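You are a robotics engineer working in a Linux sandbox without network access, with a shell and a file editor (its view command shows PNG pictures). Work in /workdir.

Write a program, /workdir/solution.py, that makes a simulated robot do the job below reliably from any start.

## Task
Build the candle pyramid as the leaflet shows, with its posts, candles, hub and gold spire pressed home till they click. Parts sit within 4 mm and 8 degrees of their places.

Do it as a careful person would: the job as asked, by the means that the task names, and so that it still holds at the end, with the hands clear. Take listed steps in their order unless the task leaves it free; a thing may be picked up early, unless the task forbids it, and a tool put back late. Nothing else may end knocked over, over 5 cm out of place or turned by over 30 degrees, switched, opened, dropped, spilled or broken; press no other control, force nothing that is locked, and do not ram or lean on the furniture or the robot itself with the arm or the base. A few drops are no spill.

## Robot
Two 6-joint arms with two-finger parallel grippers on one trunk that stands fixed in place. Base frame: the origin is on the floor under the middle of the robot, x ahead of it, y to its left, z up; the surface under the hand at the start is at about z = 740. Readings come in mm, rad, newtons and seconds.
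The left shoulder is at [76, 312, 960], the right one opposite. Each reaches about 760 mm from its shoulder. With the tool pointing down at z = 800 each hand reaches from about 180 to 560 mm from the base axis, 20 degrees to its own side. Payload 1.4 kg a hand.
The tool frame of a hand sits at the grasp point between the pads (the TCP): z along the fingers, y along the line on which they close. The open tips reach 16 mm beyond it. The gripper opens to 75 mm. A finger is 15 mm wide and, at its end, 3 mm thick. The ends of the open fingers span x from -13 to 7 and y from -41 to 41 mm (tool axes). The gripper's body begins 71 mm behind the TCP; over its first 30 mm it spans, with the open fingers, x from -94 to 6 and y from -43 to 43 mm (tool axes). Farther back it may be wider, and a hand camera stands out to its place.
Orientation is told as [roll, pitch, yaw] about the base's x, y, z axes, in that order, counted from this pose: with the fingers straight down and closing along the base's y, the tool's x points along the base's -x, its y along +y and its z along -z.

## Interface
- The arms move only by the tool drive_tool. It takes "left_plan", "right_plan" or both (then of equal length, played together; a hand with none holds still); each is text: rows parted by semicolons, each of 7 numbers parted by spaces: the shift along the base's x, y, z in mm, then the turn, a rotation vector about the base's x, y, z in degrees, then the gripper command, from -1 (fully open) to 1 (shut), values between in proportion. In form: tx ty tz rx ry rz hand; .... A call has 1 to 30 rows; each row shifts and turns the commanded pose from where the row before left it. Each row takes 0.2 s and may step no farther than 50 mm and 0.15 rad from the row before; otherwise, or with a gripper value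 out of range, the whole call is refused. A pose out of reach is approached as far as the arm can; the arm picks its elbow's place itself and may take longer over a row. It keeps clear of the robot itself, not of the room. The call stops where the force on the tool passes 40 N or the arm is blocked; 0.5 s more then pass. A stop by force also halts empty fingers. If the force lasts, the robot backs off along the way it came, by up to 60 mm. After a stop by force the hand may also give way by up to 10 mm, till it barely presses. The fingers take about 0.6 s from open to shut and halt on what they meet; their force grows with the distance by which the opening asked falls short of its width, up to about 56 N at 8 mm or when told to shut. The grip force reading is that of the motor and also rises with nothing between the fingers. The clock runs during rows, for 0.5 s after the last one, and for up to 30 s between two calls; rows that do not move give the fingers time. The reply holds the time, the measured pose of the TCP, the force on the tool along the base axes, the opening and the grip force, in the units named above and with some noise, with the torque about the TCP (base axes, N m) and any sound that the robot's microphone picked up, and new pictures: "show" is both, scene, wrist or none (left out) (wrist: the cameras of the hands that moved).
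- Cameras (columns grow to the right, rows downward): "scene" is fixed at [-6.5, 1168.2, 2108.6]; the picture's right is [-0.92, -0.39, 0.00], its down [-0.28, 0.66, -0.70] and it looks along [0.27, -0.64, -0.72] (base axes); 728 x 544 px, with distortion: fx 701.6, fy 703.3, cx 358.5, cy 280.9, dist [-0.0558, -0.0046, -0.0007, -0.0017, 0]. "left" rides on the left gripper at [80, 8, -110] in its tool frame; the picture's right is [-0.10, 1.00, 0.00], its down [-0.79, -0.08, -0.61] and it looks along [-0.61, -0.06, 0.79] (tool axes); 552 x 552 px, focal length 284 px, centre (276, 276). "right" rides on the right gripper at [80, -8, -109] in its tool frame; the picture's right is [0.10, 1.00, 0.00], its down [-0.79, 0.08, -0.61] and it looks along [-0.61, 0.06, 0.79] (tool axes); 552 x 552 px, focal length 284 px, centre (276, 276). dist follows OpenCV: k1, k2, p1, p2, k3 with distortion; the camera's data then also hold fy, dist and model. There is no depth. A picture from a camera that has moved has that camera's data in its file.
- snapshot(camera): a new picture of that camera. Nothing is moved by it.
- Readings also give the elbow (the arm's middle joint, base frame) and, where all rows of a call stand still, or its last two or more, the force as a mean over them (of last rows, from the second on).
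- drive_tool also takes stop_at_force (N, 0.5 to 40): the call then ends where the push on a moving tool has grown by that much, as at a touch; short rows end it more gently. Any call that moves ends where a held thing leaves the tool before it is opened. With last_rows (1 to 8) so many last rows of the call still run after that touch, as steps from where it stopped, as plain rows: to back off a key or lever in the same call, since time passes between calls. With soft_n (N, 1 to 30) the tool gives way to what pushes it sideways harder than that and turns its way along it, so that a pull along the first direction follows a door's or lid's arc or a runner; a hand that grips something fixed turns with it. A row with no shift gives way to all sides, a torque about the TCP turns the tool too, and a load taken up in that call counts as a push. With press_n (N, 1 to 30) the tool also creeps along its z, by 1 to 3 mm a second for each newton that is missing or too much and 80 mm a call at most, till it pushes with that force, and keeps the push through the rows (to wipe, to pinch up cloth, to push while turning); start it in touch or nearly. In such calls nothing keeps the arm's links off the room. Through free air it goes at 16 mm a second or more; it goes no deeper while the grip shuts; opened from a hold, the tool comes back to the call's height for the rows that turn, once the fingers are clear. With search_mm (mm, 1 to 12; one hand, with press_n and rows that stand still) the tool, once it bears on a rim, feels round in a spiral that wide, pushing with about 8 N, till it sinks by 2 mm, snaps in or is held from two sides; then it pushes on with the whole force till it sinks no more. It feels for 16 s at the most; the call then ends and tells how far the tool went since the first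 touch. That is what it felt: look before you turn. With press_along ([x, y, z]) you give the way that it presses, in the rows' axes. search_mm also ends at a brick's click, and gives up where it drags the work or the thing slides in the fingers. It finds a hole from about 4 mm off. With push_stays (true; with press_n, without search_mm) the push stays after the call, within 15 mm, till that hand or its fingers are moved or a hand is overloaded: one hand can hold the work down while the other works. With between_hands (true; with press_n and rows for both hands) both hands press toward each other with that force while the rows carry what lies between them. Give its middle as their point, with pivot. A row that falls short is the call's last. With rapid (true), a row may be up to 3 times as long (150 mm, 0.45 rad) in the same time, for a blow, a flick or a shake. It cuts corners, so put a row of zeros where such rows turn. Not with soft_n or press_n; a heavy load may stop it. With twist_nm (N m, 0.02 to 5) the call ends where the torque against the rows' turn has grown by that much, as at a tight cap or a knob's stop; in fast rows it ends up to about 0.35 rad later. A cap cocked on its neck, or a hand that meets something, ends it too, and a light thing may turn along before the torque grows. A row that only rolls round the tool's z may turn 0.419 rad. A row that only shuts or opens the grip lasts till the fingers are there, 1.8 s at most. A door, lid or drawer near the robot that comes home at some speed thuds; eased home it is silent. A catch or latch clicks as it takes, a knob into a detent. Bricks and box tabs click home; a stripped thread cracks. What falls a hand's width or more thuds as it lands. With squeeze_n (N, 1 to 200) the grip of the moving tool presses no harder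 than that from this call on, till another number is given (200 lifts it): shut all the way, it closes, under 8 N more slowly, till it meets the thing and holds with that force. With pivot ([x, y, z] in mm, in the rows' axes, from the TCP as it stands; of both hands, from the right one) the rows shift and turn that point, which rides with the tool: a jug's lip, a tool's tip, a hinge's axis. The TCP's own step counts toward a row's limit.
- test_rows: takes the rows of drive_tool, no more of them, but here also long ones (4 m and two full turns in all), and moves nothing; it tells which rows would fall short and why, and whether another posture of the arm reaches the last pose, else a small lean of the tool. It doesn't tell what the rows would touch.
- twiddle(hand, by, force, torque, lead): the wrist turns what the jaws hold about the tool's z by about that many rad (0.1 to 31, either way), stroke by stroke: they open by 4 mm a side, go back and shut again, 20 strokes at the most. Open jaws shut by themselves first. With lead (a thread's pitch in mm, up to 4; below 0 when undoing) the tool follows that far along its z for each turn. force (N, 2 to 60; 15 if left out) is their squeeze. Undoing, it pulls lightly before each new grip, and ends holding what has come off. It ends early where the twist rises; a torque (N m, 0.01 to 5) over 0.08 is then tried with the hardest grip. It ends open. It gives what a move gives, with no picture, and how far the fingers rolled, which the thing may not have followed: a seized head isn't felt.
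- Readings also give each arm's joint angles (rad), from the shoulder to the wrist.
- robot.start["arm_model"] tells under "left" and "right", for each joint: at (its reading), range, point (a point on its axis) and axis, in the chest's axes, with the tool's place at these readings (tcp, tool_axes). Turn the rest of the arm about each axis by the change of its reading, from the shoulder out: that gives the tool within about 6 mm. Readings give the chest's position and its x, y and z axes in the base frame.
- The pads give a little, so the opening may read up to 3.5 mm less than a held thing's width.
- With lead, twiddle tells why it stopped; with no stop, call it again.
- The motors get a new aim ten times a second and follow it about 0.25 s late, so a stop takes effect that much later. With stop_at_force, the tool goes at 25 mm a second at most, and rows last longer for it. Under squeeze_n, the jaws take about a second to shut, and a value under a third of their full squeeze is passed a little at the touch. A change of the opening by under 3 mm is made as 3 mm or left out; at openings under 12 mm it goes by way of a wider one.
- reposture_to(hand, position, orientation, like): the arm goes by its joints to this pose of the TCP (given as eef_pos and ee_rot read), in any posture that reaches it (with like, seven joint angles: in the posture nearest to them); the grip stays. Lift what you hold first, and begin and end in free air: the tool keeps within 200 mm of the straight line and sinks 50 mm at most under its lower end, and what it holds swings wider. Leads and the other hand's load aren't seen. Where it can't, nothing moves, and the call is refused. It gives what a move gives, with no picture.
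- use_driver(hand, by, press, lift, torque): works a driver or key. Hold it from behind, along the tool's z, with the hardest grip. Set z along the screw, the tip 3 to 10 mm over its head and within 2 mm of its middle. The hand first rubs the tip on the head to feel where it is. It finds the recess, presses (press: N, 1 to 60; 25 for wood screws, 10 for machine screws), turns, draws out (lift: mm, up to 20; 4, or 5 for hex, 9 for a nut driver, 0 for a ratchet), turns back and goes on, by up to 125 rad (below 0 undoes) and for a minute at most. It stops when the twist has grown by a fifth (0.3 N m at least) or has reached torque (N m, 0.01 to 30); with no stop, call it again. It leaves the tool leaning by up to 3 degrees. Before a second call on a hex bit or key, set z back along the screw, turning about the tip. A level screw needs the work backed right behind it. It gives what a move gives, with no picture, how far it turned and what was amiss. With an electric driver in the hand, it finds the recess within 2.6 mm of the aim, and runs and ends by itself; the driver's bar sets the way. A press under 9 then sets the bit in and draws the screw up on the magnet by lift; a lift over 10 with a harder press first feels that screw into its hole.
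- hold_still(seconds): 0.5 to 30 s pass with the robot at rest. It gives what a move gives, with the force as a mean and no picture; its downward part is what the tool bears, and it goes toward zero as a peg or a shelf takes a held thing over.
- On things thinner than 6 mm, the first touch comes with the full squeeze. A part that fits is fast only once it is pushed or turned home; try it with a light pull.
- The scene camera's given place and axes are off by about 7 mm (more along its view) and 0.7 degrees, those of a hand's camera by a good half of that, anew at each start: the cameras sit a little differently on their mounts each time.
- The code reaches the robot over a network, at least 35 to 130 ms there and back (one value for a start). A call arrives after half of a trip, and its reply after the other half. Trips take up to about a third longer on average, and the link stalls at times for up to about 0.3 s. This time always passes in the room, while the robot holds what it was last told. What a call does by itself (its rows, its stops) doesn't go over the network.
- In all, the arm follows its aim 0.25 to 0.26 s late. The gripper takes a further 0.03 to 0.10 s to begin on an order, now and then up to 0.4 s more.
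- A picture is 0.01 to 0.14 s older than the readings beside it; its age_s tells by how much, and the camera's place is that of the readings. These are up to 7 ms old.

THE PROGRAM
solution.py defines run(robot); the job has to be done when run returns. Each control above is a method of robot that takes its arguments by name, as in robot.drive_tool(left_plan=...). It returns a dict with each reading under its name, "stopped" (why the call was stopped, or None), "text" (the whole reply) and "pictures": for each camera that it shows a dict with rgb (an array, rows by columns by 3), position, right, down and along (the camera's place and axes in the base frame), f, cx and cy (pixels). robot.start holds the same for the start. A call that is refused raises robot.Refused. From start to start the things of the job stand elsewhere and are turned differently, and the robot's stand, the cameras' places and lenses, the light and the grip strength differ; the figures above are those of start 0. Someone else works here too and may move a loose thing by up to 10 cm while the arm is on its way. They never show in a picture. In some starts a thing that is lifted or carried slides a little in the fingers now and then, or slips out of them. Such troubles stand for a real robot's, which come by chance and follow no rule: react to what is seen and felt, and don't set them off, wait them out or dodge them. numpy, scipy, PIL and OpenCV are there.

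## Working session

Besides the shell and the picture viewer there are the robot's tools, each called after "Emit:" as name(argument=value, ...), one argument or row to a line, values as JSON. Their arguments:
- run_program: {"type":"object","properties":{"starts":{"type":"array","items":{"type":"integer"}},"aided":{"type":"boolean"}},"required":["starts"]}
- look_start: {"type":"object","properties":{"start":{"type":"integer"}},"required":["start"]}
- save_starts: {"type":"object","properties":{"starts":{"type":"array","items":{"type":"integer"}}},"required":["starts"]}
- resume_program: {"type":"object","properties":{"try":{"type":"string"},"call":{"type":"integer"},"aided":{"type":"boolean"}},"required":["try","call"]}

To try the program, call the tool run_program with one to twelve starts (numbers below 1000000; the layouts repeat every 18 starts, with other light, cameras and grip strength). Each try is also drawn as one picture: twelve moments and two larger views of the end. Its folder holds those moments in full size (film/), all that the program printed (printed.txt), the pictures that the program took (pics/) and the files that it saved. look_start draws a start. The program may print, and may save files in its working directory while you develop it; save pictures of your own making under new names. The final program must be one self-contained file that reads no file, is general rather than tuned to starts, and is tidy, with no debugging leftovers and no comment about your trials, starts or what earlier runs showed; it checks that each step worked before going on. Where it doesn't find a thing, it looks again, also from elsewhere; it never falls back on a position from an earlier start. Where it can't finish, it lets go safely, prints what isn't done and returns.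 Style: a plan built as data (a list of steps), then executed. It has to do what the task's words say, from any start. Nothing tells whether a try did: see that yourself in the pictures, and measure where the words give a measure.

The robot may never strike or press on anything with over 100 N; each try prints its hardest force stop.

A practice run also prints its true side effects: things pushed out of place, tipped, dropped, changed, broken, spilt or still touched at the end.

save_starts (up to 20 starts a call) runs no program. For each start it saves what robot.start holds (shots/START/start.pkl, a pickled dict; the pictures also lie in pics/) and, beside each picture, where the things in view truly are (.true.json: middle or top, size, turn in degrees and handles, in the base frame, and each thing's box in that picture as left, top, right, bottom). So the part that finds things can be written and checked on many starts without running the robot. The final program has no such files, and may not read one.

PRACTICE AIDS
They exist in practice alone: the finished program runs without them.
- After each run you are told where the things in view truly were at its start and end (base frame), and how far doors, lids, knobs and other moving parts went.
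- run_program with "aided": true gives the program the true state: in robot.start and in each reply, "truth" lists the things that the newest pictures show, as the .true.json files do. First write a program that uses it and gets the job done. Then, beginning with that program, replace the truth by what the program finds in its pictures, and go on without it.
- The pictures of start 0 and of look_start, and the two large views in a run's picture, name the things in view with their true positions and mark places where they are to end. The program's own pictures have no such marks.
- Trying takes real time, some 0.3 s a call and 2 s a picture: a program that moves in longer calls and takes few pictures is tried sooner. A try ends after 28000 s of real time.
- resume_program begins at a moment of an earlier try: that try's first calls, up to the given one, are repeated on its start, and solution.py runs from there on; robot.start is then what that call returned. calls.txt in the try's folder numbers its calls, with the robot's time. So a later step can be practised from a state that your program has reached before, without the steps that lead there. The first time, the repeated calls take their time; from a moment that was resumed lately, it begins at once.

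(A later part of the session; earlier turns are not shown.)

```bash
cd /workdir && cat src/50_world.py src/55_find.py src/60_sight.py
```

```text
# ---------------------------------------------------------------- what is known of the world

def spread(shift, tilt, height=None, spin=None):
    """Standard deviations of a pose: mm sideways and in height, degrees of tilt and of spin."""
    return np.array([shift, shift, shift if height is None else height,
                     tilt * DEG, tilt * DEG, (tilt if spin is None else spin) * DEG])


JITTER = spread(0.15, 0.15)         # by how much one picture misjudges a part, however many edges it shows
EDGE_NOISE, SIZE_NOISE = 0.6, 0.7   # pixels: of one edge point, and of a part's apparent size


class Body:
    """A solid with a pose on its parent: an arm, another body, or the room."""

    def __init__(self, solid, parent=None, local=np.eye(4), kind=None):
        self.solid, self.parent, self.local, self.kind = solid, parent, local, kind
        self.states, self.seat, self.found = None, None, parent is not None
        self.stock = parent, local

    def pose(self):
        return self.local if self.parent is None else self.parent.pose() @ self.local

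    def chain(self):
        """This body and the bodies that it rests on."""
        return [self] + (self.parent.chain() if isinstance(self.parent, Body) else [])

    def twist(self, size):
        """The small motion of this body, about the base frame's origin, for each error in the filter."""
        H = np.zeros((6, size)) if self.parent is None else self.parent.twist(size)
        if self.states is not None:
            T = self.pose()
            H[:, self.states] += adjoint(pose(T[:3, 3], T[:3, :3] @ self.local[:3, :3].T))
        return H


class World:
    """The places of all parts and the errors of the arms and their cameras, with their joint covariance."""

    def __init__(self, start):
        self.covariance = np.zeros((0, 0))
        self.arms = {name: Arm(name, start) for name in HANDS}
        self.bodies, self.kit = [], []
        self.clicks = 0     # how many click fits are home, by their sounds
        for name, arm in self.arms.items():
            arm.states = self.grow(ARM_ERRORS)
            arm.camera = self.add(Body(None, arm, inverse(arm.read) @ View(start["pictures"][name]).pose))
            self.loosen(arm.camera, spread(3.5, 0.4))
            arm.fingers = [Body(finger, arm) for finger in FINGERS]
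            arm.palm = Body(PALM, arm)
        self.take(start)
        for kind in LOOSE:
            thing = self.add(Body(kind.solid, kind=kind))
            self.kit.append(thing)
            for member, local in RACKS.get(kind, ()):
                self.kit.append(self.add(Body(member.solid, thing, local, member)))
                self.loosen(self.kit[-1], spread(0.4, 1.5, 0.3))

    @property
    def parts(self):
        return [body for body in self.kit if body.chain()[-1].found]

    def all(self, kind):
        return [body for body in self.kit if body.kind is kind]

    def family(self, body):
        return [other for other in self.kit if body in other.chain()]

    def grow(self, deviations):
        size = len(self.covariance)
        self.covariance = np.pad(self.covariance, (0, len(deviations)))
        self.covariance[size:, size:] = np.diag(np.square(deviations))
        return slice(size, len(self.covariance))

    def add(self, body):
        body.states = self.grow(np.zeros(6))
        self.bodies.append(body)
        return body

    def loosen(self, body, deviations, about=None):
        """Makes a body's pose less certain; it may turn about a point of its parent."""
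        A = adjoint(pose((0, 0, 0) if about is None else about - body.local[:3, 3]))
        self.covariance[body.states, body.states] += A @ np.diag(deviations ** 2) @ A.T

    def put(self, body, parent, T, deviations, twist=None):
        """The body is now at about the pose T and rides on this parent.

        What was known of its place is forgotten, unless the twist tells with which errors it goes.
        """
        size = len(self.covariance)
        body.parent, body.local, body.found = parent, T if parent is None else inverse(parent.pose()) @ T, True
        link = np.eye(size)
        link[body.states] = 0
        if twist is not None:
            frame = pose(T[:3, 3], T[:3, :3] @ body.local[:3, :3].T)
            link[body.states] = adjoint(inverse(frame)) @ (twist - (0 if parent is None else parent.twist(size)))
        self.covariance = link @ self.covariance @ link.T
        self.loosen(body, deviations)

    def lose(self, body):
        """Nothing is known of where this body is, but that it was last here."""
        self.put(body, None, body.pose(), np.zeros(6))
        body.found, body.seat = False, None

    def hand_over(self, body, parent, deviations):
        self.put(body, parent, body.pose(), deviations, body.twist(len(self.covariance)))

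    def put_as_seen(self, body, T, view):
        """Puts a body on the table where a picture shows it, and so with that camera's errors."""
        ray, follow = T[:3, 3] - view.pose[:3, 3], np.diag([1.0, 1, 1, 0, 0, 1])
        follow[:3, :3] -= np.outer(ray, UP) / ray[2]
        twist = adjoint(pose(T[:3, 3])) @ follow @ adjoint(pose(-T[:3, 3])) @ view.arm.camera.twist(len(self.covariance))
        lies = T[2, 2] < 0.9
        self.put(body, None, T, spread(5, 4 if lies else 0.05, 1 if lies else 0.05, 6), twist)

    def listen(self, reply):
        heard = reply["text"].partition("heard")[2]
        self.clicks += heard.count("snap") + heard.count("click") - heard.count("pop")

    def take(self, reply):
        for arm in self.arms.values():
            way = arm.take(reply)
            if way > 0.003:
                drift, keep = slice(arm.states.start, arm.states.start + 6), np.exp(-0.02 - way / 0.6)
                arm.errors[:6] *= keep
                self.covariance[drift] *= keep
                self.covariance[:, drift] *= keep
                self.covariance[drift, drift] += np.diag(DRIFT ** 2) * (1 - keep ** 2) * (1 if arm.angles[2] > 0.9 else 25)
            for side, finger in zip((1, -1), arm.fingers):
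                finger.local = at(0, side * arm.gap / 2, 0)

    def save(self):
        places = [(body.parent, body.local, body.found) for body in self.bodies]
        return self.covariance.copy(), [arm.errors.copy() for arm in self.arms.values()], places

    def restore(self, saved):
        self.covariance = saved[0].copy()
        for arm, errors in zip(self.arms.values(), saved[1]):
            arm.errors = errors.copy()
        for body, place in zip(self.bodies, saved[2]):
            body.parent, body.local, body.found = place

    def correct(self, change):
        for arm in self.arms.values():
            arm.errors = arm.errors + change[arm.states]
        for body in self.bodies:
            if change[body.states].any():
                body.local = moved(body.local, change[body.states])

    def arrange(self, view):
        grippers = [body for arm in self.arms.values() for body in arm.fingers + [arm.palm]]
        view.pose = view.arm.camera.pose()
        view.arrange([(body.solid, body.pose()) for body in self.parts + grippers])

    def fit(self, view, bodies):
        """Refines everything by the edges of these bodies in the picture. Returns how well each one matches."""
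        size = len(self.covariance)
        total, quality, doubt = np.zeros(size), {}, None
        for narrowing in (1, 0.35, 0.1, 0):
            self.arrange(view)
            view.balance()
            camera = view.arm.camera.twist(size)
            seen, H, lines, jitter = [], [], [], []
            for body in bodies:
                T = body.pose()
                points, pixels, normals, materials = view.outline(body.solid, T)
                if len(points) >= 10:
                    slope = view.edge_jacobian(points, normals)
                    seen.append(body)
                    H.append(adjoint(pose(-T[:3, 3])) @ (body.twist(size) - camera))
                    lines.append((np.c_[slope, np.cross(points - T[:3, 3], slope)], pixels, normals, materials))
                    ray = np.r_[points.mean(0) - view.pose[:3, 3], 0, 0, 0] * SIZE_NOISE / np.linalg.norm(pixels.std(0))
                    jitter.append(np.diag(JITTER ** 2) + np.outer(ray, ray))
            if not seen:
                return {}
            H = np.vstack(H)
            doubt = H @ self.covariance @ H.T + block_diag(*jitter)
            blocks = [slice(6 * k, 6 * k + 6) for k in range(len(seen))]
            edges = []
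            for block, (J, pixels, normals, materials) in zip(blocks, lines):
                blur = np.clip(narrowing * np.sqrt(np.einsum("ni,ij,nj", J, doubt[block, block], J) / len(J)), 0.8, 22)
                edges.append((J, blur, *view.edge_scores(pixels, normals, materials, round(2.5 * blur) + 3 + round(4 * narrowing))))
            shift = np.zeros(len(H))
            for cooling in np.geomspace(1.5, 0.25, 6):
                information, pull = np.zeros_like(doubt), np.zeros(len(H))
                for body, block, (J, blur, offsets, scores) in zip(seen, blocks, edges):
                    width = max(cooling * (blur + 2 * narrowing), EDGE_NOISE)
                    found, trust = pick_edges(offsets, scores, J @ shift[block], np.full(len(J), width))
                    weighted = J.T * trust / width ** 2 / max(1, len(J) / 40) ** 0.5
                    information[block, block], pull[block] = weighted @ J, weighted @ found
                    quality[body] = trust.mean(), len(J)
                gain = np.linalg.inv(np.eye(len(H)) + information @ doubt)
                step = gain @ (pull + information @ H @ total)
                shift = doubt @ step - H @ total
            change = self.covariance @ H.T @ step - total
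            self.correct(change)
            total += change
        spill = self.covariance @ H.T
        self.covariance -= spill @ gain @ information @ spill.T
        self.covariance = (self.covariance + self.covariance.T) / 2
        self.arrange(view)
        return {body: quality[body] for body in seen}


def unexplained(view):
    """At every second pixel, how much likelier its colour is on each material than on what the model shows."""
    rgb = cv2.GaussianBlur(view.rgb, (0, 0), 0.6)[::2, ::2]
    colours = colour_space(rgb, view.cloth)
    pixels = np.mgrid[0:view.size[0]:2, 0:view.size[1]:2].T.astype(float)
    shown = np.hstack([view.cast(row.reshape(-1, 2))[1] for row in np.array_split(pixels, 8)]).reshape(rgb.shape[:2])
    shown[shown == ROOM] = CLOTH
    like = {material: likeness(colours, material) + 0.03 for material in range(CLOTH, GRIPPER + 1)}
    near = {material: cv2.dilate(np.uint8(shown == material), np.ones((5, 5))) for material in np.unique(shown)}
    known = np.max([like[material] * near[material] for material in near], 0)
    hidden = near.get(GRIPPER, 0)
    return {material: np.float32(np.clip(np.log(like[material] / known), -2, 2) * (1 - hidden)) for material in like}


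def candidates(view, gains, solids, rests):
    """Poses on the table at which these (solid, pose) pairs would explain the picture, the best first."""
    eye, layout = view.pose[:3, 3], view.layout
    materials = np.concatenate([solid.materials for solid, _ in solids])
    skin = np.vstack([carry(T, solid.skin[::7]) for solid, T in solids])
    promise = np.max([gains[material] for material in set(materials) - {HOLE, STEEL}], 0)

    def on_table(pixels, height):
        rays = view.rays(pixels)
        return eye + rays * ((TABLE + height - eye[2]) / np.minimum(rays[:, 2:], -0.15))

    height = np.mean([carry(rest, skin)[:, 2].mean() for rest in rests])
    spots = on_table(2.0 * np.argwhere(cv2.erode(promise, np.ones((2, 2))) > 1)[:, ::-1], height)
    spots = spots[(abs(spots[:, 0] - 480) < 290) & (abs(spots[:, 1]) < 620) & (np.linalg.norm(spots - eye, axis=1) < 3 * (eye[2] - TABLE))]
    cell = max(40, np.ptp(skin, axis=0).max() / 2.5)
    _, members, counts = np.unique(spots[:, :2] // cell, axis=0, return_inverse=True, return_counts=True)
    found = []
    for index in np.flatnonzero(counts >= 5):
        spot = spots[members == index].mean(0)
        for rest in rests:
            T = shifted(rest, np.r_[spot[:2] - carry(rest, skin)[:, :2].mean(0), TABLE])
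            pixels, depth = view.project(carry(T, skin))
            if depth.min() < 60:
                continue
            low, high = np.int32(pixels.min(0) // 2 - 5), np.int32(pixels.max(0) // 2 + 6)
            view.arrange([(solid, T @ local) for solid, local in solids])
            grid = np.mgrid[low[0]:high[0], low[1]:high[1]].T
            shown = view.cast(2.0 * grid.reshape(-1, 2))[1].reshape(grid.shape[:2])
            body = np.uint8(shown > CLOTH)
            rim = cv2.dilate(body, np.ones((5, 5))) - cv2.dilate(body, np.ones((3, 3)))
            play = int(0.4 * cell * view.focal[0] / depth.mean()) + 2
            size, corner = tuple(high - low + 2 * play), np.float32([[1, 0, play - low[0]], [0, 1, play - low[1]]])
            layers = [(gains[material], shown == material) for material in np.unique(shown[body > 0])]
            layers.append((-promise.clip(0) * float(min(2, 0.7 * body.sum() / max(rim.sum(), 1))), rim))
            score = sum(cv2.matchTemplate(cv2.warpAffine(gain, corner, size), np.float32(mask), cv2.TM_CCORR)
                        for gain, mask in layers) / max(body.sum(), 12)
            _, best, _, place = cv2.minMaxLoc(score)
            middle = pixels.mean(0, keepdims=True)
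            shift = on_table(middle + 2 * (np.array(place) - play), height) - on_table(middle, height)
            found.append((best, shifted(T, shift[0] * (1, 1, 0))))
    view.layout = layout
    return sorted((pair for pair in found if pair[0] > 0.35), key=lambda pair: -pair[0])


# ---------------------------------------------------------------- seeing

class Trouble(Exception):
    """Something went wrong that a new look, above all at the suspect, and another try may mend."""

    def __init__(self, text, suspect=None):
        super().__init__(text)
        self.suspect = suspect


SEEN, SURE, FOUND = 0.3, 0.45, 0.56     # shares of a model's edges that the picture bears out
PINCH = np.array([0.0, 0.0, 10.0])      # the point of the tool about which a held part may swing
SWINGS = np.array([0, 12, -12, 24, -24, 36, -36, 48, -48]) * DEG


def standing(kind):
    """The poses in which a thing may stand on the table at the origin."""
    yaws = np.arange(-45, 46, 9) if kind in RACKS else np.arange(0, max(kind.period / DEG, 1), 12)
    return [at(0, 0, 0, yaw * DEG) for yaw in (yaws if kind not in (HUB, TURNTABLE) else [0])]


def lying(kind):
    """The poses in which a round thing may lie on its side."""
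    skin, tilts = kind.solid.skin, [turn((0, angle * DEG, 0)) for angle in range(80, 110)]
    R = min(tilts, key=lambda R: np.mean(skin @ R[2]) - np.min(skin @ R[2]))
    return [at(0, 0, -np.min(skin @ R[2]), yaw * DEG) @ pose(R=R) for yaw in range(0, 360, 12)]


def alike(kind, T, near):
    """The pose T, turned about its axis to the like one that is nearest to another pose."""
    R = T[:3, :3].T @ near[:3, :3]
    spin = np.arctan2(R[1, 0] - R[0, 1], R[0, 0] + R[1, 1])
    return T @ at(0, 0, 0, spin - (wrap(spin, kind.period) if kind.period else 0))


def merit(quality, bodies):
    """The share of these bodies' edges that matched, and how many edge points show."""
    pairs = np.array([quality[body] for body in bodies if body in quality]).reshape(-1, 2)
    return pairs[:, 0] @ pairs[:, 1] / max(pairs[:, 1].sum(), 1), pairs[:, 1].sum()


class Sight:
    """Keeps the world up to date with the hand cameras' pictures."""

    def __init__(self, robot, world):
        self.robot, self.world = robot, world
        self.quality = {}
        self.spun = None

    def picture(self, arm):
        reply = self.robot.snapshot(camera=arm.name)
        self.world.listen(reply)
        view = View(reply["pictures"][arm.name])
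        view.arm = arm
        return view

    def calibrate(self, arm):
        """Finds from the fingers' edges how the camera sits on its mount."""
        view = self.picture(arm)
        for _ in range(2):
            self.world.fit(view, arm.fingers)

    def refine(self, view):
        """Fits all parts to the picture, without heeding those that do not match it."""
        world = self.world
        saved = world.save()
        self.quality = world.fit(view, world.parts)
        good = [body for body, (share, _) in self.quality.items() if share > SEEN]
        if len(good) < len(self.quality):
            world.restore(saved)
            self.quality.update(world.fit(view, good))

    def look(self, arm, *needed):
        """Takes a picture. What is not where it was is sought in it; the needed things have to show."""
        world, view = self.world, self.picture(arm)
        for body in world.parts:
            if body.parent is None:
                world.loosen(body, spread(0.1, 0, 0, 0.05))
        saved = world.save()
        self.refine(view)
        if self.spun and abs(spin := self.best_spin(view, self.spun, 45 * DEG)) > 3 * DEG:
            local = self.spun.local @ at(0, 0, 0, spin)
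            world.restore(saved)
            self.spun.local = local
            self.refine(view)
        self.spun = None
        for body in [body for body in world.parts if body.parent is None or body in needed]:
            share, count = merit(self.quality, [body])
            if share < SURE and count >= (10 if body in needed else 40):
                self.mend(view, body)
        for body in needed:
            if merit(self.quality, [body])[0] < SEEN:
                raise Trouble(f"the {body.kind.name} does not show where it should", body)
        return view

    def mend(self, view, body):
        """Tries whether a body that matches poorly has slipped a little, has swung in the fingers, or has been moved."""
        world, family = self.world, self.world.family(body)
        saved, before = world.save(), merit(self.quality, family)[0]
        for swing in SWINGS if body is view.arm.load else SWINGS[:1]:
            body.local = pose(PINCH, turn((0, swing, 0))) @ pose(-PINCH) @ body.local
            world.loosen(body, spread(6, 0, 0, 4) if body.parent is None else spread(3, 4))
            if merit(world.fit(view, family), family)[0] > max(FOUND, before + 0.1):
                self.refine(view)
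                return
            world.restore(saved)
        if body.parent is None and before < SEEN and body.pose()[2, 2] > 0.9:
            old = body.pose()
            rests = [at(0, 0, 0, heading(old) + k * 9 * DEG) for k in range(-5, 6)] if len(family) > 1 else standing(body.kind)
            self.locate(view, body, rests, within=140)

    def locate(self, view, body, rests, within=np.inf):
        """Seeks a thing that rests on the table in one of these ways, and returns whether it was found."""
        world, old, found = self.world, body.pose(), body.found
        solids = [(member.solid, inverse(old) @ member.pose()) for member in world.family(body)]
        body.found = False
        world.arrange(view)
        view.balance()
        body.found, guesses = found, []
        for _, T in candidates(view, unexplained(view), solids, rests):
            new = all(np.linalg.norm(gap_between(T, other) * (1, 1, 1, 40, 40, 40)) > 14 for other in guesses)
            if new and 220 < T[0, 3] < 740 and abs(T[1, 3]) < 600 and np.linalg.norm(gap_between(T, old)[:2]) < within:
                guesses.append(T)
        return self.confirm(view, body, None, [alike(body.kind, T, old) for T in guesses[:4]])

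    def confirm(self, view, body, host, guesses):
        """Puts a thing at that one of some rough poses, on a host or on the table, which the picture bears out."""
        world, family = self.world, self.world.family(body)
        saved, best = world.save(), (FOUND, None)
        for T in guesses:
            world.put(body, host, T, spread(2.5, 4)) if host else world.put_as_seen(body, T, view)
            world.fit(view, family)
            if body.kind in (HUB, TURNTABLE) and len(family) == 1:
                body.local = body.local @ at(0, 0, 0, self.best_spin(view, body, body.kind.period / 2))
                world.loosen(body, spread(0, 0, 0, 3))
            share, count = merit(world.fit(view, family), family)
            if share > best[0] and count >= 14:
                best = share, world.save()
            world.restore(saved)
        if best[1]:
            world.restore(best[1])
            self.refine(view)
        return bool(best[1])

    def match(self, view, bodies):
        """The share of these bodies' edges that the picture shows just where they are thought to be."""
        self.world.arrange(view)
        trusts = [0.0]
        for body in bodies:
            _, pixels, normals, materials = view.outline(body.solid, body.pose())
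            if len(pixels):
                offsets, scores = view.edge_scores(pixels, normals, materials, 4)
                trusts += list(pick_edges(offsets, scores, np.zeros(len(pixels)), np.full(len(pixels), 1.5))[1])
        return np.mean(trusts)

    def best_spin(self, view, body, limit):
        """The turn of a body about its axis with which its pegs, slots and load match the picture best."""
        local, family = body.local, self.world.family(body)
        spins, matches = np.arange(-limit, limit + 0.01, 5 * DEG), []
        for spin in spins:
            body.local = local @ at(0, 0, 0, spin)
            matches.append(self.match(view, family) - 0.01 * abs(spin))
        body.local = local
        self.world.arrange(view)
        return spins[np.argmax(matches)]
```

```bash
cd /workdir && cat src/65_moves.py src/70_grips.py src/75_seat.py
```

```text
# ---------------------------------------------------------------- moving

RUN_UP = 0.011
FLEX = 0.2                              # mm per newton
GREATEST_LAG = np.array([120, 0.34])    # shift and turn of the tool behind its command, short of counting as blocked


def gripper_points(opening):
    """Points on the fingers and on the rest of the gripper, in the tool's frame."""
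    fingers = [finger.skin[::3] + (0, side * opening / 2, 0) for side, finger in zip((1, -1), FINGERS)]
    return np.vstack(fingers), np.vstack([PALM.skin, CAMERA.skin])


class Obstacles:
    """The table, the robot's front and the surfaces of some (solid, pose) pairs."""

    def __init__(self, solids):
        self.tree = cKDTree(np.vstack([carry(T, solid.skin) for solid, T in solids] + [np.zeros((1, 3))]))

    def clearance(self, points, enough=25.0):
        x, _, z = points.T
        front = np.maximum(x - 150, np.minimum(z - 842, x - 112))
        return min(self.tree.query(points, distance_upper_bound=enough)[0].min(), z.min() - TABLE, front.min(), enough)


def placed(bodies):
    return [(body.solid, body.pose()) for body in bodies]


class Moves:
    """Drives the arms. Friction leaves each joint short of its command, so commands lead by as much."""

    def __init__(self, robot, world):
        self.robot, self.world = robot, world

    def send(self, arm, commands):
        """Plays a list of joint commands, one row each, or more where a step is too long."""
        rows, last, grip = [], arm.forward(arm.command)[0], 1 - 2 * arm.opening / OPENING
        for command in commands:
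            T = arm.forward(command)[0]
            step = gap_between(last, T)
            count = int(max(np.linalg.norm(step[:3]) / 48, np.linalg.norm(step[3:]) / 0.145)) + 1
            rows += [" ".join(f"{x:.4f}" for x in (*step[:3] / count, *step[3:] / count / DEG, grip))] * count
            last = T
        for first in range(0, len(rows), 30):
            reply = self.robot.drive_tool(**{arm.name + "_plan": ";".join(rows[first:first + 30])})
            self.world.take(reply)
            self.world.listen(reply)
            if reply["stopped"] or "out of reach" in reply["text"]:
                arm.halt()
                raise Trouble(f"the {arm.name} arm stopped short")
        arm.command = commands[-1]

    def glide(self, arm, path, stride=40.0, free=True):
        """Goes through these joint readings. In free air it learns by how much the joints trail."""
        commands, last, run, trail = [arm.command], arm.angles, np.zeros(6), arm.trail(path[-1])
        for goal in path:
            way = goal - last
            moving = abs(way) > 0.0008
            run = np.where(moving & (way * run < 0), 0, run) + way * moving
            lead = np.choose(run > 0, trail)
            length = np.linalg.norm(gap_between(arm.forward(last)[0], arm.forward(goal)[0])[:3])
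            count = int(max(length, 350 * abs(way).max()) / stride) + 1
            for k in range(0 if len(commands) == 1 else 1, count + 1):
                commands.append(np.where(run != 0, last + way * k / count - lead, commands[-1]))
            last = goal
        self.send(arm, commands[1:] + commands[-1:])
        if free and abs(arm.angles - last).max() > 0.08:
            raise Trouble(f"the {arm.name} arm did not get there")
        if free:
            arm.learn(run)

    def line(self, arm, *goals, stride=15.0, free=True):
        """Goes along straight lines through these true poses of the tool."""
        path, T = [], arm.pose()
        for goal in goals:
            step = gap_between(T, goal)
            count = int(max(np.linalg.norm(step[:3]), 150 * np.linalg.norm(step[3:])) / stride) + 1
            path += [arm.angles_for(moved(T, step * (k + 1) / count)) for k in range(count)]
            T = goal
        if arm.slack(np.array(path)).min() < -0.1:
            raise Trouble(f"the {arm.name} arm does not reach")
        self.glide(arm, path, 1.5 * stride, free)

    def rise(self, arm, height):
        self.line(arm, shifted(arm.pose(), UP * height))

    def retreat(self, arm, height):
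        """Goes up, and as much toward the arm's foot as it has to."""
        inward = np.r_[unit(arm.foot - arm.pose()[:2, 3]), 0]
        goals = [shifted(arm.pose(), height * way) for way in (UP, UP + 0.5 * inward, 0.6 * UP + inward, 0.5 * UP, 0.1 * UP)]
        slacks = [min(arm.slack(arm.angles_for(goal)), 0.05) for goal in goals]
        self.line(arm, goals[np.argmax(slacks)], free=False)

    def swoop(self, arm, goal, height):
        """Comes straight down to the goal from a height. Joints that hardly share in that get a run-up before."""
        low, middle, high = (arm.angles_for(shifted(goal, UP * level)) for level in (0, height, height + 6))
        idle = abs(low - middle) < 0.005
        low[idle] = middle[idle] = (0.65 * low + 0.35 * middle)[idle]
        start = middle - np.where(low < middle, -1, 1) * np.maximum(abs(high - middle), RUN_UP)
        lift = [arm.angles_for(shifted(arm.pose(), UP * 0.8 * height))] if arm.pose()[2, 3] < goal[2, 3] + 0.6 * height else []
        self.glide(arm, lift + [start, middle, low], 7.0)

    def settle(self, arm, goal, tolerances):
        """Comes down anew till the tool rests near the goal. Returns how far off it stays, in tolerances."""
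        for attempt in range(4):
            miss = np.linalg.norm(gap_between(goal, arm.pose())[:3] / tolerances)
            if miss < 1 or attempt == 3:
                return miss
            self.swoop(arm, goal, 10)

    def bear(self, arm, angles, force, point):
        """The command with which the arm, held at these readings, pushes with a force at a point of the tool."""
        T, jacobian, _ = arm.forward(angles)
        torque = jacobian.T @ np.r_[force, np.cross(T[:3, :3] @ point, force)]
        give, (down, up) = torque / STIFFNESS, arm.trail(angles)
        share = np.clip(0.5 + give / (down - up), 0, 1)
        give /= max(1, *np.linalg.norm((jacobian @ give).reshape(2, 3), axis=1) / GREATEST_LAG)
        return angles + give - share * up - (1 - share) * down

    def ramp(self, arm, *commands):
        """Goes through these commands in small steps, and rests at the last."""
        rows = [arm.command]
        for command in commands:
            rows += list(np.linspace(rows[-1], command, int(abs(command - rows[-1]).max() / 0.025) + 2)[1:])
        self.send(arm, rows[1:] + rows[-1:])

    def push(self, arm, force, point):
        """Presses straight down where the tool is. Something has to bear it."""
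        with suppress(Trouble):
            self.ramp(arm, self.bear(arm, arm.angles, -UP * force, point))

    def relax(self, arm):
        """Stops pushing. Under load the readings lie deeper than the tool does."""
        angles = arm.angles_for(shifted(arm.pose(), UP * FLEX * np.clip(arm.force[2] - 2, 0, 25)))
        with suppress(Trouble):
            self.ramp(arm, self.bear(arm, angles, np.zeros(3), np.zeros(3)))

    def coax(self, arm, point, depth):
        """Leans straight down, which slides a part down a chamfer, and then aims that much deeper."""
        lean, drop = (arm.angles_for(shifted(arm.pose(), -UP * way)) for way in (1, depth))
        lean = self.bear(arm, lean, -UP * 3.0, point)
        self.ramp(arm, lean, lean, self.bear(arm, drop, -UP * 0.4, point))

    def grip(self, arm, opening):
        arm.opening = min(opening, OPENING)
        self.send(arm, [arm.command])

    def travel(self, arm, goal):
        """Goes to a pose by the shortest of some arched ways that keeps clear of everything."""
        world = self.world
        other = world.arms[OTHER_HAND[arm.name]]
        things = [body for body in world.parts if body is not arm.load] + other.fingers + [other.palm]
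        obstacles = Obstacles(placed(things) + [(CAMERA, other.pose())])
        cloud = np.vstack(gripper_points(max(arm.opening, arm.gap)))[::2]
        if arm.load:
            cloud = np.vstack([cloud, carry(arm.load.local, arm.load.solid.skin[::3])])
        ends = (arm.pose(), goal)
        room = [obstacles.clearance(carry(T, cloud)) for T in ends]
        farthest = max(LEAFLET, *(beyond(carry(T, cloud)) for T in ends)) + 5

        def arch(T, height):
            inward = np.r_[unit(arm.foot - T[:2, 3]), 0]
            levels = sorted({0, min(height, 70), height})
            return [arm.angles_for(shifted(T, UP * level + inward * 0.7 * max(0, level - 70))) for level in levels]

        def shortfall(path):
            worst = 0.0
            for a, b in zip(path, path[1:]):
                for angles in np.linspace(a, b, int(abs(b - a).max() / 0.04) + 2)[1:]:
                    T = arm.pose_at(angles)
                    points = carry(T, cloud)
                    need = min(24, *(r - 2 + 0.25 * np.linalg.norm((T - end)[:3, 3]) for r, end in zip(room, ends)))
                    worst = max(worst, need - obstacles.clearance(points), beyond(points) - farthest)
                    if worst > 12:
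                        return worst
            return worst

        ups, downs = ([arch(T, height) for height in (0, 35, 70, 120, 180, 240)] for T in ends)
        paths = [np.array(up + down[::-1]) for up in ups for down in downs]
        paths = [path for path in paths if arm.slack(path[1:]).min() > -0.02]
        best = (12, None)
        for path in sorted(paths, key=lambda path: np.linalg.norm(np.diff(path, axis=0), axis=1).sum()):
            best = min(best, (shortfall(path), path), key=lambda pair: pair[0])
            if best[0] <= 0:
                break
        if best[1] is None:
            raise Trouble(f"the {arm.name} arm finds no clear way")
        self.glide(arm, best[1][1:])


LEAFLET = 650.0


def beyond(points):
    """How far the points reach toward the leaflet, which leans back behind the work."""
    return np.max(points[:, 0] - 0.25 * (points[:, 2] - TABLE) - 2 * np.maximum(abs(points[:, 1] + 100) - 300, 0))


# ---------------------------------------------------------------- choosing grips

PITCHES = np.array([15, 22, 30, 37, 44, 50, 56, 62]) * DEG
LOWEST_CORNER = np.array([6.5, 0.0, 16.0])
AWKWARD = 9.0       # the cost of a move from which on another way is sought


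@cache
def grips(kind):
    """Tool poses in a part's frame, by hold and pitch and then by heading, and a cost for each."""
    tools, costs = [], []
    for rank, (forward, height) in enumerate(kind.holds):
        for pitch in PITCHES:
            tool = tool_at((forward - 1, 0, height), -pitch) @ pose(-LOWEST_CORNER)
            foot = carry(inverse(tool), -UP * 10) - (80, 0, -110)
            aslant = np.arccos(unit(foot) @ (-0.61, 0, 0.79))
            tools.append([at(0, 0, 0, np.pi * (2 * k / kind.headings + (forward < 0))) @ tool for k in range(kind.headings)])
            costs.append(0.2 * rank + 0.4 * ((pitch - 35 * DEG) / (25 * DEG)) ** 2 + lack(-aslant, -32 * DEG, 12 * DEG))
    return np.array(tools), np.array(costs)


def lack(value, enough, scale):
    return (np.maximum(enough - value, 0) / scale) ** 2


def hover_height(kind, T, tool):
    """How far over its grip the hand has to be for the fingertips to clear the part."""
    return max(45.0, carry(T, kind.solid.skin)[:, 2].max() - tool[2, 3] + 36)


class Access:
    """The cost for an arm of each grip on a part that has the pose T. Collisions are checked on demand."""

    def __init__(self, arm, kind, T, obstacles, margin, choices=None):
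        self.pose, self.obstacles, self.own = T, obstacles, Obstacles([(kind.solid, T)])
        self.grips, costs = choices or grips(kind)
        self.fingers, self.body = gripper_points(min(kind.width + 2 * margin, OPENING))
        error = arm.effects @ arm.errors
        tools = pose(-error[:3]) @ T @ self.grips
        tools[..., :3, :3] = turn(-error[3:]) @ tools[..., :3, :3]
        angles, over = arm.solve(tools), arm.solve(pose(UP * 70) @ tools @ pose(R=turn((0, kind.lean, 0))))
        slack = np.minimum(arm.slack(angles), arm.slack(over) + 0.04)
        self.cost = costs[:, None] + 2 * lack(slack, 0.3, 0.25) + 0.6 * (angles[..., 4] - np.pi / 2) ** 2 + 0.2 * angles[..., 5] ** 2
        self.cost += AWKWARD * (T[2, 3] > TABLE + 50) * (-self.grips[..., 2, 2] > np.cos(kind.pitch))
        self.cost[(slack < 0.06) | (tools[..., 2, 2] > -0.2)] = np.inf
        self.checked = np.zeros(self.cost.shape, bool)

    def check(self, index):
        if self.checked[index]:
            return
        self.checked[index] = True
        tool = self.pose @ self.grips[index]
        fingers, body = carry(tool, self.fingers), carry(tool, self.body)
        near = self.obstacles.clearance(np.vstack([fingers + UP * lift for lift in (0, 8, 20)]), 8)
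        far = near > 0.8 and min(self.own.clearance(body) + 4, *(self.obstacles.clearance(body + UP * lift) for lift in (0, 25, 50)))
        self.cost[index] += np.inf if far < 7 else lack(near, 7, 5) + 2 * lack(far, 22, 14)

    def best(self):
        while True:
            index = np.unravel_index(self.cost.argmin(), self.cost.shape)
            if self.checked[index] or self.cost[index] == np.inf:
                return self.cost[index], self.grips[index]
            self.check(index)


def best_grip(pick, place, period, bound=np.inf):
    """The cost of the cheapest grip that suits both ends, and that grip. From the bound on, a cost counts as endless."""
    rows, headings = pick.cost.shape
    stride = max(1, round(headings * period / (2 * np.pi)))
    while True:
        alike = place.cost.reshape(rows, -1, stride)
        total = pick.cost + np.tile(alike.min(1), headings // stride)
        row, side = np.unravel_index(total.argmin(), total.shape)
        other = alike[row, :, side % stride].argmin() * stride + side % stride
        if total.min() >= bound:
            return np.inf, None
        if pick.checked[row, side] and place.checked[row, other]:
            return total.min(), pick.grips[row, side]
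        place.check((row, other))
        if place.cost[row, other] < np.inf:
            pick.check((row, side))


# ---------------------------------------------------------------- setting a held part in its seat

SPOTS = np.mgrid[-6:6.1:0.3, -5.1:5.2:0.3].reshape(2, -1).T     # outward from the arm's foot, and sideways
PRESS = (7, 12, 16, 20, 25, 30)                                 # newtons
TOUCHES = 20


class Seating:
    """The held part, and the seat on the host that it is to go into."""

    def __init__(self, builder, arm, host, seat):
        self.moves, self.builder, self.arm, self.host, self.seat = builder.moves, builder, arm, host, seat
        self.part, self.kind = arm.load, arm.load.kind
        # From a rim: how far over it the part waits, how far under it a touch is aimed, and from where on it is in.
        self.hover, self.dip, self.past = (2.5, 4.0, 1.6) if self.kind.gentle else (1.8, 5.5, 2.7)
        T = host.pose() @ seat
        x, y = unit(T[:2, 0] if self.kind.lean else T[:2, 3] - arm.foot)
        self.outward = np.array([[x, -y], [y, x]])

    def goal(self, height, aside=(0, 0)):
        """The tool's pose that holds the part over its seat."""
        T = shifted(self.host.pose() @ self.seat, np.r_[self.outward @ aside, height])
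        return self.tipped(T, self.kind.lean)

    def tipped(self, T, angle):
        """The tool's pose when the part has the pose T and is then tipped about its foot."""
        return T @ pose(self.kind.foot, turn((0, angle, 0))) @ pose(-self.kind.foot) @ inverse(self.part.local)

    def offset(self):
        """Where the part's foot is from its seat: outward, sideways and up."""
        way = carry(self.part.pose(), self.kind.foot) - carry(self.host.pose() @ self.seat, self.kind.foot)
        return np.r_[way[:2] @ self.outward, way[2]]

    def foot(self):
        return carry(self.part.local, self.kind.foot)

    def look(self):
        self.builder.look_at_load(self.arm, self.host)

    def caught(self, starts):
        """For each place of touching down, the chance of dropping into a seat that lies at each spot.

        An arm that is held up on its way down slides outward, so a touch on a firm host sweeps a short line.
        """
        way, (middle, half) = SPOTS - np.reshape(starts, (-1, 1, 2)), (0.3, 1.0) if self.kind.gentle else (1.2, 1.9)
        return 0.8 * np.exp(-((way[..., 0] - middle) / half) ** 4 - (way[..., 1] / self.kind.play) ** 2)

    def insert(self):
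        planned = self.goal(0)
        self.moves.travel(self.arm, self.goal(self.kind.rims[0] + 24))
        self.look()
        if np.linalg.norm(gap_between(planned, self.goal(0))[:2]) > 25:
            raise Trouble(f"the {self.host.kind.name} has been moved")
        for rim, floor, stroke in zip(self.kind.rims, (*np.add(self.kind.rims[1:], 2), -1), (11, 6)):
            self.enter(rim, floor, stroke)

    def enter(self, rim, floor, stroke):
        """Touches down where the seat is likeliest, given the pictures and the misses, till the part is past the rim."""
        sight = unit(self.arm.camera.pose()[:2, 2]) @ self.outward
        belief = (1 + ((SPOTS @ sight / 1.1) ** 2 + (SPOTS @ (-sight[1], sight[0]) / 0.6) ** 2) / 4) ** -3
        for _ in range(TOUCHES):
            chances = self.caught(SPOTS) @ belief
            for patience in (0.7, 0.55, 0.3, 0):
                self.moves.swoop(self.arm, self.goal(rim + self.hover, SPOTS[chances.argmax()]), stroke)
                self.look()
                sweep = self.caught(self.offset()[:2])[0]
                if sweep @ belief > patience * chances.max() or self.offset()[2] < rim - 3:
                    break
            self.lower(rim - self.dip)
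            if self.offset()[2] > rim - 3.5 and not self.kind.gentle:
                self.moves.coax(self.arm, self.foot(), 5)
            self.builder.shake(self.host)
            if self.offset()[2] < rim - self.past:
                if self.kind.lean:
                    self.moves.line(self.arm, self.tipped(shifted(self.part.pose(), -UP * 3), -self.kind.lean), stride=3, free=False)
                self.sink(floor)
                if self.offset()[2] < rim - 4.5:
                    return
            belief *= 1 - sweep
        raise Trouble(f"the {self.kind.name} does not go into its seat")

    def lower(self, height, back=0.0):
        way = self.offset()[2] - height
        if way > 0:
            goal = shifted(self.arm.pose(), -np.r_[self.outward[:, 0] * back, way])
            self.moves.line(self.arm, goal, stride=2 + way / 12, free=False)

    def sink(self, floor):
        """Lowers the part till it is down or is held up; by short stages, if it must not be dragged aside."""
        first, stalls = self.offset(), 0
        for _ in range(8):
            out, _, height = self.offset()
            if height < floor + 2.5 or stalls > self.kind.gentle:
                return
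            self.lower(max(floor, height - (5.5 if self.kind.gentle else 99)), np.clip(out - first[0], -1, 1))
            stalls = stalls + 1 if self.offset()[2] > height - 1.2 else 0

    def bottom_out(self):
        """Works the part down to the bottom. One that has to click is pressed harder till it does."""
        kind, world, height = self.kind, self.builder.world, np.inf
        clicks = world.clicks
        while not kind.gentle and 1.5 + 2 * kind.click < self.offset()[2] < height - 0.3:
            height = self.offset()[2]
            self.moves.coax(self.arm, self.foot(), min(height + 3, 9))
        if not kind.click and self.offset()[2] > (1.5 if kind.gentle else -np.inf):
            self.moves.push(self.arm, 3, self.foot())
        for force in PRESS if kind.click else ():
            *aside, height = self.offset()
            if world.clicks > clicks or height > 4 + force / 3 or np.linalg.norm(aside) > 7 + force / 2:
                return
            self.moves.push(self.arm, force, self.foot())
```

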